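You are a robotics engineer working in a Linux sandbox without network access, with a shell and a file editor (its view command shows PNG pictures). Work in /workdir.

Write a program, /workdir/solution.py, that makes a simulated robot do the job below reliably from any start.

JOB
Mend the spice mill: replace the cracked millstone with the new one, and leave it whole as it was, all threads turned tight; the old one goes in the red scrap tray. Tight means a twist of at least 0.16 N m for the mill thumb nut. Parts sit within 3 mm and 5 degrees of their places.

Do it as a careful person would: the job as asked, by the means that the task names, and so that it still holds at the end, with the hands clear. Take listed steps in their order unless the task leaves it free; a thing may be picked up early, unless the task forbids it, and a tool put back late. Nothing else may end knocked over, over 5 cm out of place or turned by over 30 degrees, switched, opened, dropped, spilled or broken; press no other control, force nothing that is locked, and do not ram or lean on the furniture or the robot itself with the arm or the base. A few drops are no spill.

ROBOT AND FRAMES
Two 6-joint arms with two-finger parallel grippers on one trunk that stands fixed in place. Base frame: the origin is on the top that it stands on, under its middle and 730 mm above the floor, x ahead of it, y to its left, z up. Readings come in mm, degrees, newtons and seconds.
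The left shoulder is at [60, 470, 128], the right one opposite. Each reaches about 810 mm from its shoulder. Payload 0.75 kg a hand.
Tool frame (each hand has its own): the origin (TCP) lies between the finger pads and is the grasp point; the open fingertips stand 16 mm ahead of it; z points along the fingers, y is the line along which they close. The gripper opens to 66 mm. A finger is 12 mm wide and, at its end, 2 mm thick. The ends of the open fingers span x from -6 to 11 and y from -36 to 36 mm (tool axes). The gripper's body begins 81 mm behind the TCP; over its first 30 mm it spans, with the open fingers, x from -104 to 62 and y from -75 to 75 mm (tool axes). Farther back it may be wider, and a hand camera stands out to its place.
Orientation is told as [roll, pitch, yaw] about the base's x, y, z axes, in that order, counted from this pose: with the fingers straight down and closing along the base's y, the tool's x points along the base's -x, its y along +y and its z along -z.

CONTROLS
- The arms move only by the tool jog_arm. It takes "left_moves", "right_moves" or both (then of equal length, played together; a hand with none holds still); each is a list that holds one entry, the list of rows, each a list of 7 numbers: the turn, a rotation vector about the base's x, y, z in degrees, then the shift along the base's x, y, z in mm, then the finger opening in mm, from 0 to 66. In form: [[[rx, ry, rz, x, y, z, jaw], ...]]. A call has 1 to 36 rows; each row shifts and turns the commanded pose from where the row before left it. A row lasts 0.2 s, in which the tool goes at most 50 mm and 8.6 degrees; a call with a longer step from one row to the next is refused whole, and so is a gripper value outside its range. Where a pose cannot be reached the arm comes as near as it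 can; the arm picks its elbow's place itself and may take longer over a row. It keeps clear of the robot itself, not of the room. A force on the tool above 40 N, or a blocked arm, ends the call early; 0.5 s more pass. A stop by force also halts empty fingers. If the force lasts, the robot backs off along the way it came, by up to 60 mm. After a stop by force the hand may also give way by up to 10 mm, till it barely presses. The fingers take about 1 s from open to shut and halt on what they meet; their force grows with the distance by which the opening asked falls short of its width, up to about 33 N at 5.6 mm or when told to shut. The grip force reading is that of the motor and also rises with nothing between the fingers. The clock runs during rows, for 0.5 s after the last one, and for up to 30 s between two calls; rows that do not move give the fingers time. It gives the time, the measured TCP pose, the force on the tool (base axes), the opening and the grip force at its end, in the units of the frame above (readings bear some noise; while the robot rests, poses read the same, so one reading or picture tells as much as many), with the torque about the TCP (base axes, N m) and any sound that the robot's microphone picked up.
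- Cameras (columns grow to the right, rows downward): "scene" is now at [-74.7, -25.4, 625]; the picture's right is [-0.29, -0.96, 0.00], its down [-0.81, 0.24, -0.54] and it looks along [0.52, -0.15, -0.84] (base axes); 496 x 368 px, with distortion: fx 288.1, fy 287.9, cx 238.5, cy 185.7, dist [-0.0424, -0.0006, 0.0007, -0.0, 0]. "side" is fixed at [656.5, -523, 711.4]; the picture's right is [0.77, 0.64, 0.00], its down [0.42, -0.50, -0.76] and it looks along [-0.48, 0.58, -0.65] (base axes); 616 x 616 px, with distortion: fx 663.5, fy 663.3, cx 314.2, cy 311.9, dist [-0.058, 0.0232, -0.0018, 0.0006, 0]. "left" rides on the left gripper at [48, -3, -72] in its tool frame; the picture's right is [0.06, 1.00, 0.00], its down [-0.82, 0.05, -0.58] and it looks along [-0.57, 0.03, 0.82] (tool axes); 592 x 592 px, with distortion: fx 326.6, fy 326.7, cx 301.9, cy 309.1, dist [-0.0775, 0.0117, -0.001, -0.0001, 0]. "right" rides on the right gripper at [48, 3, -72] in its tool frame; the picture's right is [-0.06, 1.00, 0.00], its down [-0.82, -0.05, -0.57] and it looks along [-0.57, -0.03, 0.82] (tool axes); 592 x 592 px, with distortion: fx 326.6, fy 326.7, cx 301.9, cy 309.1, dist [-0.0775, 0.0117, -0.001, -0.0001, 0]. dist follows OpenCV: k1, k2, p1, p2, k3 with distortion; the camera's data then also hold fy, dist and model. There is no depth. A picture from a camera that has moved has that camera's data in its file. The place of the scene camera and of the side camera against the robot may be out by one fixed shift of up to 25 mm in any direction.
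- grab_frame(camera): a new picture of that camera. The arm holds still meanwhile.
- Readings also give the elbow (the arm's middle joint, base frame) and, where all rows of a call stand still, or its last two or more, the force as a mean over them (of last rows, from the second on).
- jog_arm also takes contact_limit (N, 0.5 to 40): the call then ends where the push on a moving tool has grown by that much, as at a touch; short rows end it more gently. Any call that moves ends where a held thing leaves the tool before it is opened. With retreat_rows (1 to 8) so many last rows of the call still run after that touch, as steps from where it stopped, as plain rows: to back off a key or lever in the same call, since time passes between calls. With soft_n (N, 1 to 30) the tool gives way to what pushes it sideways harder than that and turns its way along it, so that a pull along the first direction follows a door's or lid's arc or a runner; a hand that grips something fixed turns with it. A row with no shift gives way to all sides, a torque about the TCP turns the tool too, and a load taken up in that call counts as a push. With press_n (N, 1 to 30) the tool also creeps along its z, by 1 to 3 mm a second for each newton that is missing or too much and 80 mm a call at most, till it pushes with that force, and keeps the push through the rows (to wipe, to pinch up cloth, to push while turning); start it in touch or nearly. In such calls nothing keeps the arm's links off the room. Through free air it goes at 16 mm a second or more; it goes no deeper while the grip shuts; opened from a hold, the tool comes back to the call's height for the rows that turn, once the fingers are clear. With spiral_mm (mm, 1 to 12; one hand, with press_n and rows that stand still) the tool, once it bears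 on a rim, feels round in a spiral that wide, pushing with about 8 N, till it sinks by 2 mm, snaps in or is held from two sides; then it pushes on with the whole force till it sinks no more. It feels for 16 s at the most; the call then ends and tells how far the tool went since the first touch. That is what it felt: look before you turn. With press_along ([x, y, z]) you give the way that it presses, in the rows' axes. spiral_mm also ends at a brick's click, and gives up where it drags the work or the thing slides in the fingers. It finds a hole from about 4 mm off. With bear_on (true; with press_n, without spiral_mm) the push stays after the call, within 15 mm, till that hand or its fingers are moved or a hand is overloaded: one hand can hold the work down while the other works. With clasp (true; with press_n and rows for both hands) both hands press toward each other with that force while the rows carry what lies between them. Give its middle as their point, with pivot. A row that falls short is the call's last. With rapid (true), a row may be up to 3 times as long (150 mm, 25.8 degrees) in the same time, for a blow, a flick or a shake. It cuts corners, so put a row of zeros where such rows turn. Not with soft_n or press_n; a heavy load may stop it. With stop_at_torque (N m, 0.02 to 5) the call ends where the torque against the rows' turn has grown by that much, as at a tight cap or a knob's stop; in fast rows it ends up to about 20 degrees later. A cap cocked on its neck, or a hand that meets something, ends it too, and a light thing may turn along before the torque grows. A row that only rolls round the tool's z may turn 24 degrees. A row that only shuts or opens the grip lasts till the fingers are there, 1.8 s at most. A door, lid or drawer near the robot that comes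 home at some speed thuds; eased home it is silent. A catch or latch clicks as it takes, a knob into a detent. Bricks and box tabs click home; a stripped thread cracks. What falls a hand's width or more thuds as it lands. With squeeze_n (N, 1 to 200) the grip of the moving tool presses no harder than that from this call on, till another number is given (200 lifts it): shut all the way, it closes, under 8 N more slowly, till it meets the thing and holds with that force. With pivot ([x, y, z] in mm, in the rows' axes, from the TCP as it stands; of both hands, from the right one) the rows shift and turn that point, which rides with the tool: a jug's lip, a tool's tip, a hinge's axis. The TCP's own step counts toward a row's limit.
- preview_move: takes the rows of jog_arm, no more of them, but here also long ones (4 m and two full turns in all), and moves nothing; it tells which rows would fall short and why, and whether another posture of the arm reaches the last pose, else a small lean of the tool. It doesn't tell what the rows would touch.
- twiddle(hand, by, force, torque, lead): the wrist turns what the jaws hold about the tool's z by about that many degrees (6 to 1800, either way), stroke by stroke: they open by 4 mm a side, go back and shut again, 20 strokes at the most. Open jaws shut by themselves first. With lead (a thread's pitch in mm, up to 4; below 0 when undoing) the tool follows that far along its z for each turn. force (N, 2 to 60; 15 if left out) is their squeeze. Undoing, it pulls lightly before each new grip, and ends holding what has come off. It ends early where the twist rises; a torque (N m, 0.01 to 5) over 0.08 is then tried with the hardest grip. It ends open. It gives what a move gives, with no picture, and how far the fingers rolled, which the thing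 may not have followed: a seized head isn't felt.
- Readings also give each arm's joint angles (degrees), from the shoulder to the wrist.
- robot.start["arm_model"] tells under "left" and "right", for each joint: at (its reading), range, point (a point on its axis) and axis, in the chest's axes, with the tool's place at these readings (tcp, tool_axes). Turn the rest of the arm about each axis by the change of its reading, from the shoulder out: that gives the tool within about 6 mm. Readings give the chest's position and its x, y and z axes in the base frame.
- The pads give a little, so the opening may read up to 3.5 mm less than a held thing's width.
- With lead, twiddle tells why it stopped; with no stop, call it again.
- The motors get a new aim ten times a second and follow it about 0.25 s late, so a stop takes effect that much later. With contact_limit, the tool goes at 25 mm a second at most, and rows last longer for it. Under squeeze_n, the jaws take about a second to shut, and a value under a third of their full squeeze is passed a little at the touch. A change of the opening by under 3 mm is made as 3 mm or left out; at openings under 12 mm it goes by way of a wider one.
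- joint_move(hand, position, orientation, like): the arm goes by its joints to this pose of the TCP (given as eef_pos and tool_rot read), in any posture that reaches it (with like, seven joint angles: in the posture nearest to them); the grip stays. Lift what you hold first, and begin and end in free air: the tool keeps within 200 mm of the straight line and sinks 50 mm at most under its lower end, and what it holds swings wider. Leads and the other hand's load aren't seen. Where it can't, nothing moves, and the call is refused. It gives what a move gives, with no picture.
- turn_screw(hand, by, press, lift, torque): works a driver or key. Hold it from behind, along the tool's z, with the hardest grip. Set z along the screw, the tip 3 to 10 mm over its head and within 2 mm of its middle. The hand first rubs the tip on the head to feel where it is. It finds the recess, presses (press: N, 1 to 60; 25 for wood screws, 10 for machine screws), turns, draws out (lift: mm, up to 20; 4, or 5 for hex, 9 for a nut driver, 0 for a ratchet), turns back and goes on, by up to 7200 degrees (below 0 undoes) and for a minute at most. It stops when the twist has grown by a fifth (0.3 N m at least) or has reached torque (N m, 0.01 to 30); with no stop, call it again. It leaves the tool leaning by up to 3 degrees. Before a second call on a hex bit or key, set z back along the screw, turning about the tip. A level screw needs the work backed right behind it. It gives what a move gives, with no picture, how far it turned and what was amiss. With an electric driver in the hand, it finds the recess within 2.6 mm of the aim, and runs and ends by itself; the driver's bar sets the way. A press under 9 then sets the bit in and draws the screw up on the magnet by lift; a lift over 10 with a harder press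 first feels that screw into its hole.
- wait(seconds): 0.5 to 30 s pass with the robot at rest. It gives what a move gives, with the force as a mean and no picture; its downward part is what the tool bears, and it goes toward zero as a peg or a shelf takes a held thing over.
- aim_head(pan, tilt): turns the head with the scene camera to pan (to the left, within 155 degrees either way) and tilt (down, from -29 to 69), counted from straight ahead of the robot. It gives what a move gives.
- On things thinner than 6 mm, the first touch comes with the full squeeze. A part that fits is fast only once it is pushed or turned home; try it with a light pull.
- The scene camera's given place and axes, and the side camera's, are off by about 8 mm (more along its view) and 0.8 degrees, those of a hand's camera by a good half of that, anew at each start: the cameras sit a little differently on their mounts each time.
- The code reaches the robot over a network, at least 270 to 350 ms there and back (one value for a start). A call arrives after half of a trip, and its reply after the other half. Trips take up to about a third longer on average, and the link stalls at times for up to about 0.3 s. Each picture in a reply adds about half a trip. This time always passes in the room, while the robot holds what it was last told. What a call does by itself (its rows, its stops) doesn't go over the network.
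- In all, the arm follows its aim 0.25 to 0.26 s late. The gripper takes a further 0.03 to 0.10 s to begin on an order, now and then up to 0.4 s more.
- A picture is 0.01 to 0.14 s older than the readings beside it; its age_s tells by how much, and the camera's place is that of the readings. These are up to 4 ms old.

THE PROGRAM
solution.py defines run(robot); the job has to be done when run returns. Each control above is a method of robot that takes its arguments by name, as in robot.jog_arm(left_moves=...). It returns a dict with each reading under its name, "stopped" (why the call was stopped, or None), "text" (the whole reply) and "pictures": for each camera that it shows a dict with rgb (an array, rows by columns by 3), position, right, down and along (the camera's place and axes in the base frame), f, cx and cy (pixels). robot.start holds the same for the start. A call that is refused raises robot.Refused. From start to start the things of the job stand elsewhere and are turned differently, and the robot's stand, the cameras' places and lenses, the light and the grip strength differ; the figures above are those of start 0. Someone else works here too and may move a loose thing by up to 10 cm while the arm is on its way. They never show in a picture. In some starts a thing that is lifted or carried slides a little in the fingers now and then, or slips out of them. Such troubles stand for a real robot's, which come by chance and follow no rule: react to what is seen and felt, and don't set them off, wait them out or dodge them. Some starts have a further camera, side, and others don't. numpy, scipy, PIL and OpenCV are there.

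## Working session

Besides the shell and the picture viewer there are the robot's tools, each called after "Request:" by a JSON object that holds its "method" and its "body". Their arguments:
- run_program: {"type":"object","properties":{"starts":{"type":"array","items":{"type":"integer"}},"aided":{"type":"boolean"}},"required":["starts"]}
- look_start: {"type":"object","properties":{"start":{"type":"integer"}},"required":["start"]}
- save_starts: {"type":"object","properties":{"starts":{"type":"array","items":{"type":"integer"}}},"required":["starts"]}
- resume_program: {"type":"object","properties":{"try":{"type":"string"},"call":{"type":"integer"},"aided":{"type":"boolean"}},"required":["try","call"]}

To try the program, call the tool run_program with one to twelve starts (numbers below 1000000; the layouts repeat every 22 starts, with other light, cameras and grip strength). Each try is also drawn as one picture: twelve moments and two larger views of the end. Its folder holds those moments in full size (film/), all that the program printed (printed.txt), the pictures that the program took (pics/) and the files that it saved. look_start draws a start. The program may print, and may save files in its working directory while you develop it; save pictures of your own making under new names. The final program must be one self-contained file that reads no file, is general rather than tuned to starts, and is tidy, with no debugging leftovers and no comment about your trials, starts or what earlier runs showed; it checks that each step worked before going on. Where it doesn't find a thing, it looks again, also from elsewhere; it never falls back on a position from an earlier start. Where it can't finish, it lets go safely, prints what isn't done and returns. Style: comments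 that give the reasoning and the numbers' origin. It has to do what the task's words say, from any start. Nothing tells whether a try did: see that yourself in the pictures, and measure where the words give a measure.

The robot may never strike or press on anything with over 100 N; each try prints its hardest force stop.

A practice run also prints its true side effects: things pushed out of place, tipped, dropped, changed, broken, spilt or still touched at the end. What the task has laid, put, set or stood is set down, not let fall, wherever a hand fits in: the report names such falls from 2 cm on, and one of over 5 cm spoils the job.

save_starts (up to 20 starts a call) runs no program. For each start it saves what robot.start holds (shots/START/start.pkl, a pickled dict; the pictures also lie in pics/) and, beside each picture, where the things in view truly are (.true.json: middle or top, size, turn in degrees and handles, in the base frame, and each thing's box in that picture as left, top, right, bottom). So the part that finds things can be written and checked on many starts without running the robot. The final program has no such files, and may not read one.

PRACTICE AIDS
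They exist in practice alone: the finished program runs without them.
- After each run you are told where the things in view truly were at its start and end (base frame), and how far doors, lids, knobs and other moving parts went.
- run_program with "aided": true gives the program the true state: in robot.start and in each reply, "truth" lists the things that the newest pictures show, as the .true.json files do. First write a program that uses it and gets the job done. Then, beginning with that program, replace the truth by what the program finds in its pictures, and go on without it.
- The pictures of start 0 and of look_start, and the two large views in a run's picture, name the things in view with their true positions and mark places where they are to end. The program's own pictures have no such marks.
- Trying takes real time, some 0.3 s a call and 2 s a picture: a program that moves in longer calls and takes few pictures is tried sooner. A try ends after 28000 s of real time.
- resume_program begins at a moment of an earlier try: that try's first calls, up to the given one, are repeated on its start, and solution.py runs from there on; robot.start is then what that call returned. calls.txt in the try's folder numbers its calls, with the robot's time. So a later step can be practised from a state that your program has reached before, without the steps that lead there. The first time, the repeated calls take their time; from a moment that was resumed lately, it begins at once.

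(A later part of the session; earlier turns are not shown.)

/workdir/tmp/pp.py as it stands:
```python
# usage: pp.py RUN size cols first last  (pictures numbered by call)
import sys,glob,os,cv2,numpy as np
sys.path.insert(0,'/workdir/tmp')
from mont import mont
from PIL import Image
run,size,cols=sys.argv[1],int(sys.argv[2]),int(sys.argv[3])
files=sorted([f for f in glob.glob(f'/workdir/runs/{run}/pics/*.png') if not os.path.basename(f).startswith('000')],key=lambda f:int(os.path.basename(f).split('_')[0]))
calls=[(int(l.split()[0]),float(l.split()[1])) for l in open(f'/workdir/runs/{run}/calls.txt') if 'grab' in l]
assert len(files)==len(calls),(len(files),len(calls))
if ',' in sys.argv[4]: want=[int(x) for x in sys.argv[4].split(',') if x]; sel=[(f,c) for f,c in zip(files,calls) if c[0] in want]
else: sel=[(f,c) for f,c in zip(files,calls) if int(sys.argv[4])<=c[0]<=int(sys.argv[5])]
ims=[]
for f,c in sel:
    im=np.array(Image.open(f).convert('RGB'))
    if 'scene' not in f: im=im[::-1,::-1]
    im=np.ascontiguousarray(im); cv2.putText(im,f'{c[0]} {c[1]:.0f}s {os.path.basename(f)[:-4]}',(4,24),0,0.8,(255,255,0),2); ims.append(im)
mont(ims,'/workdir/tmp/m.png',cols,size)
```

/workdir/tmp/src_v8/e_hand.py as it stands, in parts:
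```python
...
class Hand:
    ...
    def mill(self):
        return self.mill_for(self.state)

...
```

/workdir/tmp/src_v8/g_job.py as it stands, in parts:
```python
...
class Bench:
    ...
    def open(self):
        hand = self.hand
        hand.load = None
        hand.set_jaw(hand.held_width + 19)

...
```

```bash
cd /workdir; wc -l tmp/ksim.py; cat tmp/ksim.py | cut -c1-220
```

```text
219 tmp/ksim.py
# kinematic stand-in for the robot, to test the planning.  usage: ksim.py mode seeds [-v]
import os; os.environ['OMP_NUM_THREADS']=os.environ['OPENBLAS_NUM_THREADS']='1'
from dev import *
import copy, traceback, io, contextlib
cv2.setNumThreads(1)
LAY=pickle.load(open('/workdir/tmp/lay.pkl','rb'))
FILL={(13,'red scrap tray'):(526,108,43),(16,'leaflet'):(-219,20,98),(19,'millstone board'):(85,-214,91),(19,'leaflet'):(-221,-46,74),(12,'leaflet'):(-200,0,90),(15,'leaflet'):(-200,-30,90),(18,'leaflet'):(-220,0,90)}
VERB='-v' in sys.argv; S=None
def dbg(*a):
    if VERB and not any(a[0].startswith(k) for k in (' lower',' rise',' again',' tighten',' stroke',' regrip','  centre',' approach',' opened',' close')): print(f'[{S.n} {S.clock:.0f}]',*[round(float(x),1) if isinstance(
def fz(h): return ''
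def tru(n): return ''
import dev; dev.dbg,dev.fz,dev.tru=dbg,fz,tru
BOARD=Shape([Prism(polygon(4,130),0,10,(0,10))],10)
class Tent:
    def gaps(s,p): return np.max([abs(p[:,0])-210,(abs(p[:,1])-96*(1-p[:,2]/265))*0.94,p[:,2]-265],0)
    def solid(s,p): return s.gaps(p.reshape(-1,3)).reshape(p.shape[:-1])<0
    def edges(s,eye): return [line((-210,y,z),(210,y,z),100) for y,z in ((-96,0),(96,0),(0,265))]+[(np.array([(x,y,z) for x in(-210,210) for y,z in ((-96,0),(96,0),(0,265))],float),np.zeros((6,3)))]
TENT=Shape([Tent()],265)
RPOST=Shape([cylinder(46,92),(cylinder(20,640),pose(rotation=POST_AXIS))],640); RFOOT=Shape([cylinder(118,88),cylinder(40,200)],200)
SLIM=np.array([*itertools.product((-24,0,18),(-75,-50,-25,25,50,75),(-81,-111)),*itertools.product((-111,-85,-55),(-22,0,22),(-89,-114)),(66,0,-72),(66,0,-83),*itertools.product((-20,20),(-20,20),(-160,-210))],float)
def pts(shape): return np.vstack([p for p,_ in shape.edges(1000*UP)])
class Overtime(BaseException): pass
class Sim:
    class Refused(Exception): pass
    def __init__(s,seed,mode):
        rng=s.rng=np.random.default_rng(seed); l=s.l=seed%20; lay=s.lay=LAY[l]; s.start=lay['start']; s.mode=mode
        def get(n):
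            t=lay['T'].get(n); x,y,a=(*t['centre'][:2],t['yaw']) if t else FILL[l,n]; return upright((x,y,0),a)
        for k in range(300):
            s.mill,stone,s.board,s.tray,s.leaf=[get(n) for n in ('spice mill base','new millstone','millstone board','red scrap tray','leaflet')]
            if seed<20: break
            jit=lambda at,d,a: upright(at[:3,3]+rng.uniform(-d,d,3)*[1,1,0],yaw_of(at)+rng.uniform(-a,a))
            s.mill=jit(s.mill,30,30 if seed%3 else 180); s.tray=jit(s.tray,35,30); b=jit(s.board,35,30); stone=b@upright((*rng.uniform(-55,55,2),0),rng.uniform(0,360)); s.board=b; s.leaf=jit(s.leaf,30,15)
            things=[(BASE,s.mill),(TRAY,s.tray),(BOARD,s.board),(TENT,s.leaf)]; robot=[(POST,np.eye(4))]+[(FOOT,pose((60,y,0))) for y in(-470,470)]
            ok=all(b_.gaps(carry(inverse(q)@p,pts(a))).min()>12 for i,(a,p) in enumerate(things) for b_,q in things[i+1:]+robot)
            ok=ok and all(b_.gaps(carry(inverse(q)@stone,pts(STONE))).min()>15 for b_,q in things[:2]+things[3:]+robot) and TENT.gaps(carry(inverse(s.leaf),[s.mill[:3,3]]))[0]>170
            if ok and all(lay['top'][cell_of(p[:3,3])] for p in(s.mill,s.tray,stone)) and length(s.mill[:3,3])>128: break
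        s.arms={h:Arm(s.start,h) for h in('left','right')}; s.q={}; s.cmd={}; s.act={}; s.w={}; s.held={}; s.force={}; s.tw={}; s.qa={}
        for h,a in s.arms.items():
            s.qa[h]=s.q[h]=np.array(s.start[h+'_joint angles'])[Arm.MOVING]*a.sense; s.act[h]=s.cmd[h]=a.forward(s.q[h])[0]; s.w[h]=66.; s.held[h]=None; s.force[h]=0; s.tw[h]=0
        s.stone=stone; s.n=0; s.clock=0; s.notes={}; s.err=np.r_[rng.normal(0,9,2),0]; s.slips=0; s.moved=False; s.events=[]
        s.scene=View(lay['scene']); s.views={h:View(s.start['pictures'][h]) for h in s.arms}
    def bind(s,j):
        s.j=j; s.at={p:s.mill@upright(p.seat*UP,0) for p in j.fitted}; s.on=list(j.fitted); s.at[j.new_stone]=s.stone
        d=-BOARD.gaps(carry(inverse(s.board),[s.stone[:3,3]-30*UP]))[0]
        if d>0: s.at[j.new_stone]=raised(s.stone,10)
        elif d>-35:
            away=(s.stone-s.board)[:3,3]; s.at[j.new_stone]=nudged(raised(s.stone,6),np.r_[0,0,0,9*heading(bearing(away)+90)],s.stone[:3,3])
        s.nut=j.nut.seat-0.1; s.threaded=True
    def note(s,k,v=0):
        if k not in s.notes or v<s.notes[k][0]: s.notes[k]=(round(float(v)),s.n)
    def things(s,skip=()):
        return [('mill',BASE,s.mill),('tray',WALLS,s.tray),('leaflet',TENT,s.leaf),('board',BOARD,s.board)]+[(p.name,p.shape,a) for p,a in s.at.items() if p not in skip]
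    def floor(s,p,at):
        if length((at-s.mill)[:2,3])<7 and tilt_of(at)<8 and at[2,3]>p.seat-9: return (THREAD_START if p is s.j.nut else p.seat)-at[2,3]
        f=p.shape.foot(at)
        return (4 if (abs(carry(inverse(s.tray),f)[:2])<(76,66)).all() else 10 if BOARD.gaps(carry(inverse(s.board),[f-50*UP]))[0]<0 else 0)-f[2]
    def settle(s,p,at):
        if length((at-s.mill)[:2,3])<7 and tilt_of(at)<8 and p.seat-9<at[2,3]<172:
            s.at[p]=upright(s.mill[:3,3]+(s.nut if p is s.j.nut and s.threaded else THREAD_START if p is s.j.nut else p.seat)*UP,yaw_of(at)); s.on+=[p]*(p not in s.on); return
        up=at[2,:3]; opts=[UP]+[p.shape.laid(np.zeros(3),t,0,sp)[2,:3] if p is s.j.crank else np.r_[np.sin(np.radians(t))*heading(bearing(up))[:2],np.cos(np.radians(t))] for t,sp in p.rests]
        u=max(opts,key=lambda o:o@up); w=at[:3,:3]@u; ang=np.degrees(np.arccos(np.clip(w[2],-1,1))); ax=np.cross(w,UP)
        if ang>22: s.note('toppled '+p.name,-ang)
        at=nudged(at,np.r_[0,0,0,ax/(length(ax)+1e-9)*ang],p.shape.foot(at)); s.at[p]=raised(at,s.floor(p,at))
    def free_place(s,p,near,spread,lying):
        for k in range(400):
            t,sp=p.rests[s.rng.integers(len(p.rests))] if lying and p.rests else (0,0)
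            place=near*[1,1,0]+np.r_[s.rng.normal(0,spread+k/3,2),0]; at=p.shape.laid(place,t,s.rng.uniform(0,360),sp); at=raised(at,s.floor(p,at)); P=carry(at,pts(p.shape))
            obs=[(b,q) for n,b,q in s.things([p]) if n!='board']+[(POST,np.eye(4))]+[(FOOT,pose((60,y,0))) for y in(-470,470)]
            if s.lay['top'][cell_of(place)] and all(b.gaps(carry(inverse(q),P)).min()>2 for b,q in obs) and BASE.gaps(carry(inverse(s.mill),[place]))[0]>0: return at
    def reply(s,stopped=None,text=''):
        o=dict(stopped=stopped,text=text,clock=s.clock,pictures={})
        if s.clock>4200: raise Overtime()
        for h,a in s.arms.items():
            T=s.act[h]; q=s.qa[h]*a.sense
            o.update({h+'_eef_pos':T[:3,3].tolist(),h+'_tool_rot':Rotation.from_matrix(T[:3,:3]@FINGERS_DOWN).as_euler('xyz',degrees=True).tolist(),h+'_joint angles':[*q[:2],0,*q[2:]],h+'_width':s.w[h],h+'_wrist_force':[
        return o
    def selfgap(s,h,T):
        P=carry(T,np.vstack([Fingers(s.w[h]).hull(),SLIM])); return min(RPOST.gaps(P).min(),*(RFOOT.gaps(P-[60,y,0]).min() for y in(-470,470)))
    def clash(s,h,T,q):
        p=s.held[h] and s.held[h][0]; F=carry(T,Fingers(s.w[h]).hull()); B=carry(T,SLIM); a=s.arms[h]
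        wrist=carry(T,[0,0,-200]); out=heading(q[0]); elbow=a.shoulder+305*(np.sin(np.radians(q[1]+11.3))*out+np.cos(np.radians(q[1]+11.3))*UP); A=np.linspace(elbow,wrist,8)
        L=carry(s.at[p],pts(p.shape)[::4]) if p else None
        for n,b,at in s.things([p]):
            if length((at-T)[:2,3])>260 and n!='leaflet': continue
            inv=inverse(at); g=b.gaps(carry(inv,np.vstack([F,B])))
            if g[:len(F)].min()<-1.5 and b.solid(carry(inv,F)).any(): s.note('fingers/'+n,g[:len(F)].min())
            if g[len(F):].min()<2: s.note('body/'+n,g[len(F):].min())
            if n=='leaflet' and b.gaps(carry(inv,A)).min()<35: s.note('arm/leaflet',b.gaps(carry(inv,A)).min()-35)
            if p and length((s.at[p]-s.mill)[:2,3])>8 and b.solid(carry(inv,L)).sum()>2 and not(n=='board' and s.at[p][2,3]>3): s.note(p.name+'/'+n,b.gaps(carry(inv,L)).min())
        if p and RPOST.gaps(L).min()<0: s.note(p.name+'/post',RPOST.gaps(L).min())
        if min(F[:,2].min(),B[:,2].min())<-1.5: s.note('hand/table',min(F[:,2].min(),B[:,2].min()))
    def place(s,h):
        a=s.arms[h]; T=s.cmd[h]; T=raised(T,-length((T[:3,3]-a.shoulder)[:2])**2/20000); s.force[h]=0
        if s.held[h]:
            p,g=s.held[h]
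            if p is s.j.nut and s.threaded: s.force[h]=float(np.clip(3*(s.nut-(T@g)[2,3]),-16,0)); s.at[p]=upright(s.mill[:3,3]+s.nut*UP)
            else:
                pen=s.floor(p,T@g); s.force[h]=-2
                if pen>0 and not s.fresh: T=raised(T,pen); s.force[h]=3*pen
                s.at[p]=T@g
                if s.at[p][2,3]>p.shape.height+SPINDLE_TOP or length((s.at[p]-s.mill)[:2,3])>8: s.on=[x for x in s.on if x is not p]
                s.fresh=s.fresh and pen>-1
        s.act[h]=T
    def jog_arm(s,left_moves=None,right_moves=None,**k):
        h='left' if left_moves else 'right'; rows=(left_moves or right_moves)[0]; a=s.arms[h]; s.n+=1; s.clock+=0.95+0.2*len(rows); text=''; stopped=None
        assert len(rows)<=36
        for i,r in enumerate(rows):
            assert length(np.array(r[3:6]))<=50 and length(np.array(r[:3]))<=24.01
            T=pose(s.cmd[h][:3,3]+r[3:6],turn(r[:3])@s.cmd[h][:3,:3]); q=a.solve(T,s.q[h])
            big=length(np.array(r[3:6]))>5 or length(np.array(r[:3]))>2 or i==len(rows)-1
            if (q<a.range[:,0]).any() or (q>a.range[:,1]).any() or abs(gap_between(a.forward(q)[0],T)).max()>2 or big and s.selfgap(h,T)<0:
                text='out of reach'; s.note('SHORT '+('body' if s.selfgap(h,T)<0 else 'joint')); dbg(' sim short',q,s.selfgap(h,T),T[:3,3]); break
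            roll=q[5]-s.q[h][5]; s.cmd[h],s.q[h]=T,q; p=s.held[h] and s.held[h][0]
            if p is s.j.nut and p and length((s.at[p]-s.mill)[:2,3])<5:
                if not s.threaded and roll>1 and s.at[p][2,3]<THREAD_START+1: s.threaded=True; s.nut=THREAD_START
                if s.threaded:
                    s.nut-=roll*PITCH/360; s.tw[h]=-0.01*max(0,p.seat-s.nut)*360/PITCH
                    if s.nut>THREAD_START: s.threaded=False; s.held[h]=p,inverse(s.act[h])@upright(s.mill[:3,3]+THREAD_START*UP); s.fresh=True
            if big:
                s.place(h); s.clash(h,s.act[h],q)
                if p and s.mode in('slip','all') and s.slips<3 and not(p is s.j.nut and s.threaded) and s.force[h]<0 and s.floor(p,s.at[p])<-12 and s.rng.random()<length(np.array(r[3:6]))/5000:
                    s.slips+=1; s.held[h]=None; at=s.at[p]; s.w[h]=0
                    if length((at-s.mill)[:2,3])<7 and at[2,3]<172: s.settle(p,at)
                    else: s.on=[x for x in s.on if x is not p]; s.at[p]=s.free_place(p,at[:3,3],25,s.rng.random()<0.6)
                    s.events.append(f'slip {p.name[-6:]} {s.at[p][:2,3].round()} {tilt_of(s.at[p]):.0f} @{s.n}'); dbg('SIM',s.events[-1]); stopped='the held thing left the tool'; s.cmd[h]=s.act[h]; s.q[h]=a.solve(s.cmd[h
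        jaw=rows[-1][6]
        if s.held[h] and jaw>s.w[h]+1:
            p=s.held[h][0]; fall=-s.floor(p,s.at[p]) if not(p is s.j.nut and s.threaded) else 0; s.held[h]=None; s.settle(p,s.at[p]); s.tw[h]=0
            if fall>15: s.note('dropped '+p.name,-fall)
        if not s.held[h] and not stopped:
            if jaw==0 and s.w[h]>0:
                pad=carry(s.act[h],PAD); c=[(length(carry(at,hd)-pad),p,w) for p,at in s.at.items() for hd,w in [(p.hold*UP,p.width)]+[(KNOB,20)]*(p is s.j.crank)]
                d,p,w=min(c,key=lambda x:x[0]+50*(x[1] is not s.j.nut and s.j.nut in s.on and x[1] in s.on)); s.w[h]=0
                if d<11: s.held[h]=p,inverse(s.act[h])@s.at[p]; s.w[h]=w; s.fresh=True
            else: s.w[h]=jaw
        s.place(h); s.qa[h]=a.solve(s.act[h],s.q[h])
        return s.reply(stopped,text)
    def joint_move(s,hand,**k):
        s.n+=1; s.clock+=1; s.cmd[hand]=s.act[hand]; s.q[hand]=s.qa[hand]; s.place(hand); s.qa[hand]=s.arms[hand].solve(s.act[hand],s.q[hand]); return s.reply()
    def aim_head(s,**k): return s.reply()
    def shadow(s,shape,at):
        eye=s.scene.at[:3,3]; P=carry(at,pts(shape))-s.err; P[:,2]=np.minimum(P[:,2],560); G=eye+(P-eye)*(eye[2]/(eye[2]-P[:,2:]))
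        m=np.zeros(GROUND.shape[:2],np.uint8); c=np.round((G[:,:2]-GROUND[0,0,:2])/CELL).astype(np.int32)[:,::-1]; cv2.fillConvexPoly(m,cv2.convexHull(np.ascontiguousarray(c)),1); return m>0
    def plan(s):
        s.n+=1; s.clock+=1.5; bare=s.lay['top']>0
        cyl=lambda r,z0,z1: Shape([Marks([ring(r,z0),ring(r,z1)])],z1)
        for b,at in [(b,at) for n,b,at in s.things() if n not in('tray','mill')]+[(TRAY,s.tray),(Shape(BASE.bodies[:2],1),s.mill),(cyl(46,30,52),s.mill),(cyl(5,52,163),s.mill),(cyl(50,0,70),np.eye(4)),(cyl(20,0,560),pose
            bare=bare&~s.shadow(b,at)
        class P: pass
        P.bare=cv2.morphologyEx(bare.astype(np.uint8),cv2.MORPH_OPEN,disc(10))>0; return P
    def sees(s,view,p,blinds=()):
        at=s.at[p]; own=len(view.outline(p.shape,at,blinds)[0])
        others=[(b,q) for n,b,q in s.things([p]) if n not in('board',) and length((q-at)[:2,3])<230]
        return own>30 and len(view.outline(p.shape,at,others)[0])>0.55*own,own
def patch():
    def look(hand):
        S.n+=1; S.clock+=1.5; v=copy.copy(S.views[hand.side]); v.at=hand.camera_for(hand.state); v.blinds=[(Fingers(hand.width+(2 if hand.load else 0)),hand.at)]; return v
    Hand.look=look
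    def survey(j):
        for hand in j.hands:
            if not hand.load: j.rest(hand)
        return S.plan()
    def find_things(j):
        j.bare=survey(j).bare; lf=S.shadow(TENT,S.leaf)&S.scene.holds(S.scene.project(GROUND)); j.leaflet=room_round(lf)-room_round(~lf); j.inland=room_round(S.lay['top']==0); e=pose(-S.err)
        j.mill,j.tray,j.new_stone.at=e@upright(S.mill[:3,3],wrap(yaw_of(S.mill),90)),e@S.tray,e@flat(S.at[j.new_stone])
    def see_mill(j,view,doubt=3.0,without=()):
        n=len(view.outline(j.mill_shape(without),j.hand.mill)[0])
        if n<60 or length((j.hand.mill-S.mill)[:2,3])>2.5*doubt+5: dbg(' sim: mill not seen',n); return False
        j.hand.state[12:]=*S.mill[:2,3],wrap(yaw_of(S.mill),90); return True
    def see_part(j,view,p,guess,within,yaws=(0,),blinds=(),slant=3,least=.6):
        at=S.at[p]; m=p.shape.height/2*UP; d=carry(at,m)-carry(guess,m)
        ok=length(d[:2])<within*1.2+7 and abs(d[2])<14 and at[:3,2]@guess[:3,2]>np.cos(np.radians(10+slant)) and S.sees(view,p,blinds)[0]
        if not ok: dbg(' sim: not seen',p.name,d,S.sees(view,p,blinds))
        return Fit(at.copy(),.85,100,.7) if ok else None
    def see_on_mill(j,view,p,yaws=(0,)):
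        f=see_part(j,view,p,j.hand.mill@p.on_mill,3,yaws,[(j.mill_shape([p]),j.hand.mill)])
        if f: p.on_mill=inverse(j.hand.mill)@f.at
        return f
    def see_load(j):
        h=j.hand; p=h.load; v=h.look()
        if not S.held[h.side] or S.held[h.side][0] is not p: raise Trouble(f'the {p.name} is not in the hand')
        h.grip,h.held_width=inverse(h.at)@S.at[p],h.width; v.blinds.append((p.shape,S.at[p])); return v
    def see_tray(j,view,within):
        n=len(view.outline(TRAY,j.tray)[0]); ok=length((j.tray-S.tray)[:2,3])<within*1.2+7
        if ok and n>15: j.tray=S.tray.copy()
        return ok or n<=15
    def credible(j,view,p,fit): return bool(fit) and view.in_sight(carry(fit.at,p.shape.stuff),view.blinds+[(j.mill_shape([p]),j.hand.mill)]).mean()>.4 and j.leaflet[cell_of(p.shape.foot(fit.at)-j.shift)]>0
    def see_anyhow(j,view,p,place,within,heights):
        S.clock+=12; f=Fit(S.at[p].copy(),.8,100,.65)
        return f if abs((p.shape.foot(f.at)-place)[:2]).max()<within+8 and S.sees(view,p)[0] and credible(j,view,p,f) else None
    pick_up=Job.pick_up
    def moving(j,p,*a):
        if S.mode in('move','all') and not S.moved and S.rng.random()<.25:
            S.moved=True; at=S.free_place(p,S.at[p][:3,3]+S.rng.uniform(40,100)*heading(S.rng.uniform(0,360)),3,False)
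            if length((at-S.at[p])[:2,3])<105 and tilt_of(S.at[p])<12: S.at[p]=at; S.events.append(f'move {p.name[-6:]} {at[:2,3].round()} @{S.n}'); dbg('SIM',S.events[-1])
        return pick_up(j,p,*a)
    for f in (survey,find_things,see_mill,see_part,see_on_mill,see_load,see_tray,credible,see_anyhow): setattr(Job,f.__name__,f)
    Job.see_fingers=lambda j,v:True; Job.pick_up=moving
    init=Job.__init__
    def bound(j,r): init(j,r); r.bind(j)
    Job.__init__=bound
def one(seed,mode):
    global S
    S=Sim(seed,mode); out=io.StringIO(); t=time.time()
    if VERB: print('mill',S.mill[:2,3],yaw_of(S.mill),'stone',S.stone[:2,3],'tray',S.tray[:2,3],'leaf',S.leaf[:2,3],yaw_of(S.leaf))
    try:
        with contextlib.redirect_stdout(sys.stdout if VERB else out): run(S)
    except Overtime: print('OVERTIME',file=out)
    except Exception: print(traceback.format_exc()[-900:])
    j=S.j; ok=set(S.on)==set(j.parts)-{j.old_stone} and S.threaded and S.nut<j.nut.seat-.06 and length((S.at[j.old_stone]-S.tray)[:2,3])<40 and abs(wrap(yaw_of(S.at[j.crank])-yaw_of(S.mill)))<5
    lines=[l.replace('Trouble: ','').replace('the ','')[:60] for l in out.getvalue().split('\n') if l and 'mended' not in l]; lines=[f'{k}'+(f' x{n}' if (n:=len(list(g)))>1 else '') for k,g in itertools.groupby(lines)]
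    print(seed,'L%d'%S.l,'ok' if ok else 'FAIL',f'{S.clock:.0f}s',S.notes or '',S.events or '',lines[:9] or '',flush=True)
patch()
if __name__=='__main__':
    for part in sys.argv[2].split(','):
        a=[int(x) for x in part.split(':')]
        for seed in range(*a) if len(a)>1 else a: one(seed,sys.argv[1])
```

```bash
cd /workdir; cat > tmp/nl2.py <<'E'
import glob,re,numpy as np
np.set_printoptions(suppress=True,precision=1,linewidth=200)
def vecs(l): return [np.array([float(x) for x in m.split()]) for m in re.findall(r'(?<![T\w])\[([-0-9. ]+)\]',l)]
R=[]
for r in sorted(glob.glob('/workdir/runs/02[1578]_start*')):
    try: L=open(r+'/out.txt').read().split('\n')
    except: continue
    on=False; mill=None
    for l in L:
        b=l.split('] ',1)[-1]
        if b.startswith('scene'): mill=vecs(b)[0]
        if b.startswith('USE'): side=1 if 'left' in b else -1
        if 'PUT ON mill thumb nut' in b: on=True; low=[]; loads=[]; mills=[]
        if not on or mill is None: continue
        a=np.arctan2(mill[1]-470*side,mill[0]-60)-np.radians(18); X=np.array([np.cos(a),np.sin(a)]); Y=np.array([np.sin(a),-np.cos(a)])
        xy=lambda v: np.array([v[:2]@X,v[:2]@Y])
        if b.startswith(' load'): loads.append(vecs(b))
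        if b.startswith(' mill'): mills.append(vecs(b)[0])
        if b.startswith((' lower',' again')): low.append((float(b.split()[1]),*vecs(b)))
        if 'held up' in b:
            v=vecs(b); on=False
            pre=[x for x in low if x[0]>=163.5][-1]; nxt=[x for x in low if x[0]<163.5][0]
            swing=loads[-1][2][0]-loads[-2][2][0]
            row=[swing,v[0][2],*xy(v[2]),*xy(pre[1]),*xy(nxt[1]),*xy(low[-1][1]),*xy(low[-1][2]),*xy(mills[-1]),*xy(loads[-1][0]),loads[-2][1][0],loads[-2][1][2]]
            R.append(row); print(r[-11:].replace('_start','_').strip('/').ljust(7),'swing %5.1f z %.1f landed %5.1f %5.1f | err@164 %5.1f %5.1f @162 %5.1f %5.1f end %5.1f %5.1f | F %5.1f %5.1f | millshift %5.1f %5.1f nutshift %5.1f %5.1f | grip %4.1f %4.1f'%tuple(row))
R=np.array(R); print(np.median(R,0)); print(R.std(0)); print(np.round(np.corrcoef(R.T)[0],2).tolist())
E
python3 tmp/nl2.py
```

```text
021_0   swing  -0.6 z 160.2 landed  -0.4  -0.2 | err@164   1.3  -0.0 @162   0.7  -0.1 end   0.5   0.0 | F  -0.6  -0.8 | millshift   0.5   0.2 nutshift  -0.9   0.3 | grip  1.0 18.8
021_1   swing  -2.0 z 160.0 landed   1.1  -0.5 | err@164  -0.2  -0.4 @162   0.9  -0.5 end   0.3  -0.3 | F  -1.0   0.1 | millshift  -0.1  -0.1 nutshift   0.4   0.1 | grip  1.1 18.8
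021_11  swing  -0.9 z 160.9 landed   0.3   0.1 | err@164   0.3   0.3 @162   0.0   0.7 end  -0.1   0.5 | F   6.9  -1.4 | millshift  -1.4   0.4 nutshift  -0.1   0.1 | grip  1.3 16.4
021_12  swing  -1.7 z 160.3 landed  -1.3  -0.6 | err@164   1.8  -0.4 @162   1.4   0.1 end   0.5  -0.3 | F   0.8  -0.7 | millshift   2.8   0.6 nutshift  -0.6  -0.0 | grip  3.4 19.8
021_14  swing  -6.7 z 161.5 landed  -0.5  -0.2 | err@164   0.3  -0.3 @162   1.2  -1.1 end   0.3  -0.5 | F   1.0  -0.2 | millshift  -0.2   0.2 nutshift  -0.6   0.2 | grip  2.3 19.8
021_2   swing  -1.1 z 160.4 landed  -0.9  -0.8 | err@164   1.0  -0.6 @162  -0.5  -0.6 end  -0.5  -0.6 | F  -1.1  -0.9 | millshift   0.4   0.1 nutshift  -0.4  -0.2 | grip  0.0 19.2Traceback (most recent call last):
  File "/workdir/tmp/nl2.py", line 22, in <module>
    pre=[x for x in low if x[0]>=163.5][-1]; nxt=[x for x in low if x[0]<163.5][0]
                                                 ~~~~~~~~~~~~~~~~~~~~~~~~~~~~~~^^^
IndexError: list index out of range
```

```bash
cd /workdir; sed -i 's/nxt=\[x for x in low if x\[0\]<163.5\]\[0\]/nxt=([x for x in low if x[0]<163.5]+low[-1:])[0]/' tmp/nl2.py; python3 tmp/nl2.py | tail -33
```

```text
025_16  swing  -0.9 z 159.8 landed   0.3   0.1 | err@164  -0.2   0.2 @162  -0.5  -0.6 end  -0.4  -0.2 | F  -0.9   0.5 | millshift  -0.3   0.1 nutshift   0.4  -0.1 | grip  1.2 18.9
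025_17  swing  -0.4 z 159.8 landed   1.4  -0.8 | err@164   0.3   0.7 @162  -0.1  -0.6 end  -0.1  -0.8 | F   2.1  -2.4 | millshift   0.2  -0.2 nutshift   1.1   0.2 | grip  2.2 19.1
025_18  swing  -1.3 z 159.8 landed  -1.3   0.7 | err@164  -0.4   0.3 @162  -0.5   0.1 end  -0.7   1.0 | F  -3.9   1.3 | millshift  -0.3   0.1 nutshift  -0.9  -0.0 | grip  0.3 18.9
025_3   swing  -1.5 z 163.2 landed   2.0  -1.5 | err@164  -1.6  -0.1 @162   1.5   0.1 end   1.8  -0.5 | F   5.0  -0.4 | millshift   0.4   0.4 nutshift   0.4  -0.4 | grip  0.4 19.4
025_8   swing  -1.9 z 159.8 landed  -0.7   0.6 | err@164  -0.0   0.1 @162   0.2   0.1 end  -0.6   0.2 | F  -2.6   1.4 | millshift   0.3   0.4 nutshift   0.1  -0.2 | grip  1.3 20.2
027_34  swing  -2.2 z 160.0 landed   0.2   1.2 | err@164   0.7   0.6 @162   0.5   1.3 end   0.1   1.4 | F   2.8   0.1 | millshift  -0.2   0.7 nutshift   0.2  -0.2 | grip  2.8 18.9
027_35  swing  -5.6 z 161.1 landed  -0.1  -0.3 | err@164   1.4  -0.5 @162   2.0  -0.9 end   1.4  -0.1 | F   4.2  -0.8 | millshift   1.0   0.2 nutshift  -0.5  -0.1 | grip  0.8 20.0
027_36  swing  -1.0 z 159.8 landed  -0.3  -0.2 | err@164   0.2   0.9 @162   2.4   0.6 end   1.1   0.4 | F   4.0  -0.4 | millshift   0.4   0.8 nutshift  -1.2  -0.4 | grip  1.7 20.9
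027_37  swing  -1.4 z 160.2 landed   0.2  -0.4 | err@164   0.8   0.5 @162   1.1   0.6 end   0.4  -0.1 | F   0.8  -0.5 | millshift  -0.6   0.6 nutshift   0.1  -0.2 | grip  1.6 19.4
027_38  swing  -2.5 z 159.5 landed  -1.0   0.6 | err@164   1.7   0.1 @162   0.8   0.2 end   0.7   1.3 | F   0.0   0.0 | millshift   0.4   0.6 nutshift  -1.2  -0.0 | grip  2.2 20.6
027_40  swing  -1.1 z 160.4 landed   1.3   0.1 | err@164  -0.8   0.6 @162   1.0  -0.3 end   0.5  -0.2 | F   1.4   0.2 | millshift  -0.5   0.2 nutshift   0.3   0.0 | grip  1.1 21.2
027_41  swing   0.0 z 162.4 landed   0.9  -0.2 | err@164   1.4  -1.1 @162   1.1  -1.0 end   1.1  -1.0 | F   3.0  -0.4 | millshift  -0.1   0.3 nutshift  -0.1   0.2 | grip  1.0 20.0
027_42  swing  -6.3 z 161.8 landed  -1.9   0.4 | err@164   1.7  -0.1 @162   1.2  -0.9 end  -1.5   0.1 | F   4.7  -3.5 | millshift  -3.3   0.3 nutshift  -1.3   0.5 | grip  1.9 19.8
027_43  swing  -0.2 z 162.7 landed   1.0  -0.0 | err@164   0.8   0.4 @162   0.9   0.4 end   0.9   0.3 | F   1.0   0.1 | millshift   0.3   0.1 nutshift   0.1   0.1 | grip  0.3 20.2
027_44  swing  -1.4 z 160.1 landed   0.7   0.1 | err@164   0.6   0.5 @162   0.5   0.4 end   0.3  -0.1 | F   0.8  -0.6 | millshift   0.0   0.0 nutshift   0.4   0.3 | grip -0.1 19.5
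027_45  swing  -0.7 z 159.8 landed  -0.4  -0.7 | err@164   0.5  -0.1 @162   0.4  -0.3 end  -0.0  -0.2 | F  -1.1  -0.9 | millshift  -0.0  -0.1 nutshift  -0.1   0.1 | grip  1.0 20.2
028_46  swing  -0.6 z 160.3 landed   0.1   0.1 | err@164  -0.4  -0.2 @162  -0.5  -0.1 end  -0.6  -0.9 | F  -2.1  -0.8 | millshift   0.4  -0.0 nutshift   0.8   0.0 | grip  2.1 18.5
028_47  swing  -0.9 z 160.1 landed  -0.6  -0.1 | err@164  -0.4   0.3 @162  -0.3   0.2 end  -0.1   0.2 | F  -0.8   0.5 | millshift  -0.3  -0.1 nutshift   0.0   0.0 | grip  2.2 18.4
028_48  swing  -5.6 z 160.4 landed  -0.9   0.8 | err@164   0.2   0.9 @162  -0.2   0.3 end   0.0   0.8 | F   1.4   0.3 | millshift   0.0   0.2 nutshift  -1.0   0.1 | grip  1.8 19.4
028_48  swing  -1.3 z 159.4 landed  -0.5   0.5 | err@164   0.3   0.4 @162   0.2   0.5 end   0.4   0.2 | F   3.9  -1.2 | millshift   0.2  -0.2 nutshift  -0.8   0.2 | grip -1.4 23.7
028_49  swing  -0.9 z 159.9 landed   0.9  -0.1 | err@164  -0.0   0.5 @162  -0.2   0.5 end   0.0   0.2 | F   0.5   0.8 | millshift  -0.2   0.4 nutshift   0.4  -0.1 | grip  1.3 18.8
028_50  swing  -1.5 z 160.0 landed  -1.8   0.9 | err@164  -0.2   1.0 @162   0.2   0.8 end   1.0   0.5 | F   3.6   0.1 | millshift   0.0   0.2 nutshift  -2.3   0.0 | grip  1.1 19.5
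028_51  swing  -0.8 z 159.8 landed   0.7   0.1 | err@164  -0.2   0.0 @162  -0.3  -0.2 end   0.6  -0.2 | F   0.0   0.0 | millshift  -0.1   0.4 nutshift   0.5  -0.1 | grip  0.5 19.0
028_52  swing  -0.7 z 159.8 landed   0.7  -0.3 | err@164   1.2  -0.6 @162   0.5  -0.4 end   0.9  -0.2 | F   8.7  -2.5 | millshift  -0.1  -0.4 nutshift  -0.1   0.1 | grip  1.0 19.4
028_53  swing  -1.5 z 160.1 landed  -0.4  -0.0 | err@164   0.4  -0.3 @162   0.5  -0.9 end  -0.3  -0.2 | F  -2.2   0.1 | millshift   0.2  -0.1 nutshift   0.1  -0.3 | grip  2.5 19.2
028_54  swing  -0.2 z 160.1 landed   0.8  -0.3 | err@164  -0.0  -0.2 @162  -0.6  -0.4 end   0.3  -0.3 | F   0.8  -0.5 | millshift   0.7  -0.2 nutshift   0.4   0.0 | grip  0.8 19.7
028_55  swing  -1.8 z 160.3 landed   0.3   1.8 | err@164   0.1  -0.6 @162  -0.3  -0.4 end   0.1   0.8 | F  -0.3   1.4 | millshift  -0.7  -2.0 nutshift  -0.5   0.1 | grip  2.6 18.9
028_56  swing  -0.5 z 160.9 landed  -0.4   1.0 | err@164  -0.1  -0.2 @162   0.1   1.0 end  -0.4   0.5 | F   1.4   1.5 | millshift  -0.6  -0.3 nutshift   0.2  -0.2 | grip  1.7 20.1
028_57  swing  -1.0 z 160.4 landed  -0.1  -0.3 | err@164  -0.3   0.5 @162  -0.2  -0.1 end  -0.2  -0.4 | F   6.0  -2.2 | millshift  -0.2   0.8 nutshift   0.2  -0.3 | grip  3.3 19.1
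028_57  swing  -2.0 z 160.1 landed  -0.3  -0.5 | err@164   0.4  -0.1 @162  -0.1  -0.2 end  -0.4  -0.6 | F   2.7  -0.7 | millshift  -0.2   0.6 nutshift   0.4  -0.2 | grip  1.9 18.4
[ -1.2 160.1  -0.1  -0.    0.3   0.    0.4  -0.1   0.3  -0.1   1.   -0.3   0.    0.1  -0.    0.    1.2  19.4]
[1.6 1.1 0.9 0.6 0.7 0.5 0.8 0.6 0.7 0.6 2.9 1.1 0.8 0.5 0.7 0.2 1.  1.1]
[1.0, -0.03, 0.36, -0.13, -0.29, 0.02, -0.35, 0.25, 0.06, -0.17, -0.18, 0.16, 0.25, -0.13, 0.37, -0.12, -0.26, -0.12]
```

View /workdir/runs/029_start66/film.png

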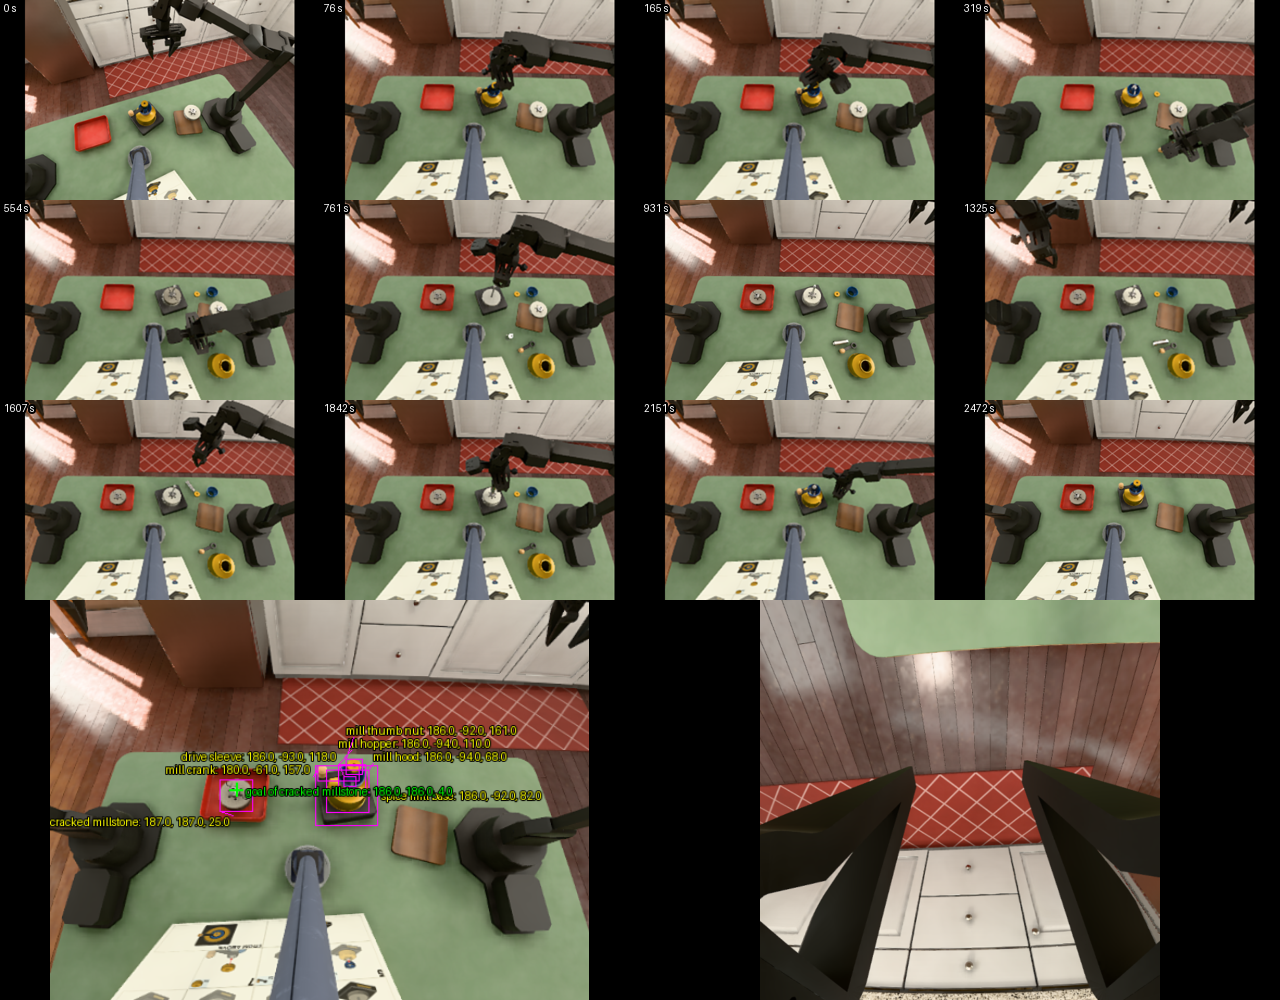

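```bash
cd /workdir; grep grab runs/029_start66/calls.txt | awk '{printf "%s:%d ", $1,$2}'; echo; grep grab runs/029_start60/calls.txt | awk '{printf "%s:%d ", $1,$2}'
```

```text
8:11 10:22 12:32 14:40 16:46 18:49 21:60 27:71 38:96 46:115 52:133 59:152 66:171 72:188 78:206 88:224 97:243 113:262 116:270 122:282 134:297 142:311 158:329 161:339 167:351 186:375 194:388 207:403 210:411 217:424 240:455 248:470 263:486 266:498 272:509 293:537 301:549 318:568 322:584 324:590 326:598 328:603 331:608 339:621 367:658 370:665 378:679 400:708 408:722 409:723 429:747 433:760 436:766 442:774 454:788 457:796 463:804 493:838 503:864 504:865 507:870 513:879 527:895 537:910 540:931 542:938 544:958 546:979 550:1000 554:1035 558:1056 562:1084 566:1103 570:1124 574:1144 578:1171 582:1203 585:1209 589:1232 592:1236 596:1248 600:1263 602:1275 613:1304 616:1309 619:1329 621:1335 624:1340 626:1358 628:1383 631:1408 634:1422 641:1436 653:1449 661:1477 680:1501 682:1512 685:1525 692:1538 704:1552 712:1572 732:1608 735:1623 738:1628 742:1648 745:1660 753:1679 765:1693 773:1712 792:1739 794:1749 796:1757 802:1766 816:1783 823:1808 829:1827 858:1859 868:1873 869:1873 872:1880 878:1889 889:1902 892:1911 898:1920 930:1957 938:1968 939:1968 942:1975 948:1983 959:1996 966:2009 985:2032 992:2047 993:2047 996:2055 1002:2064 1012:2076 1019:2090 1027:2101 1035:2113 1045:2128 1046:2128 1049:2135 1055:2144 1065:2155 1073:2176 1079:2186 1088:2197 1091:2210 1094:2219 1103:2240 1113:2262 1116:2273 1128:2296 1139:2319 1148:2340 1174:2389 1196:2431 1214:2458 1215:2458 1217:2463 
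8:14 10:29 12:39 14:47 16:53 18:56 21:67 27:79 38:105 45:123 53:143 61:163 67:181 75:201 80:217 89:234 98:253 114:271 117:279 123:291 135:307 143:320 158:336 161:344 163:350 165:358 167:367 169:372 175:381 193:405 201:420 214:438 217:448 224:462 235:476 253:502 261:517 262:523 271:539 274:559 276:565 280:603 283:608 285:634 289:670 291:702 295:724 299:747 303:766 307:802 311:835 314:867 317:874 326:885 329:896 336:909 359:940 367:954 381:970 384:976 390:988 399:1000 401:1006 404:1015 406:1020 410:1049 413:1054 416:1074 419:1090 426:1104 439:1118 447:1136 465:1158 468:1175 470:1179 472:1202 475:1216 482:1228 494:1241 502:1261 518:1284 520:1295 523:1304 531:1316 553:1345 561:1358 562:1359 582:1382 586:1396 589:1401 595:1409 607:1423 610:1430 616:1438 645:1471 653:1482 654:1482 658:1497 661:1503 667:1511 681:1527 688:1545 720:1580 728:1592 729:1592 733:1606 736:1612 742:1621 753:1634 756:1643 762:1651 792:1686 800:1696 801:1697 805:1712 808:1718 814:1727 825:1740 832:1757 838:1770 859:1800 866:1814 867:1814 871:1829 874:1836 880:1845 890:1856 897:1869 913:1888 921:1899 922:1899 925:1907 931:1915 941:1926 949:1946 958:1957 961:1970 964:1979 971:1997 979:2017 986:2036 993:2055 1001:2074 1010:2088 1043:2141 1044:2141 1046:2145 
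```

```bash
cd /workdir; python3 tmp/pp.py 029_start66 400 4 "537,542,544,546,550,554,621,624,626,628,631,634,"; cp tmp/m.png tmp/m1.png; python3 tmp/pp.py 029_start66 400 4 "1079,1088,1091,1094,1103,1113,1116,1128,1139,1148,1174,1196,"
```

```text
(no output)
```

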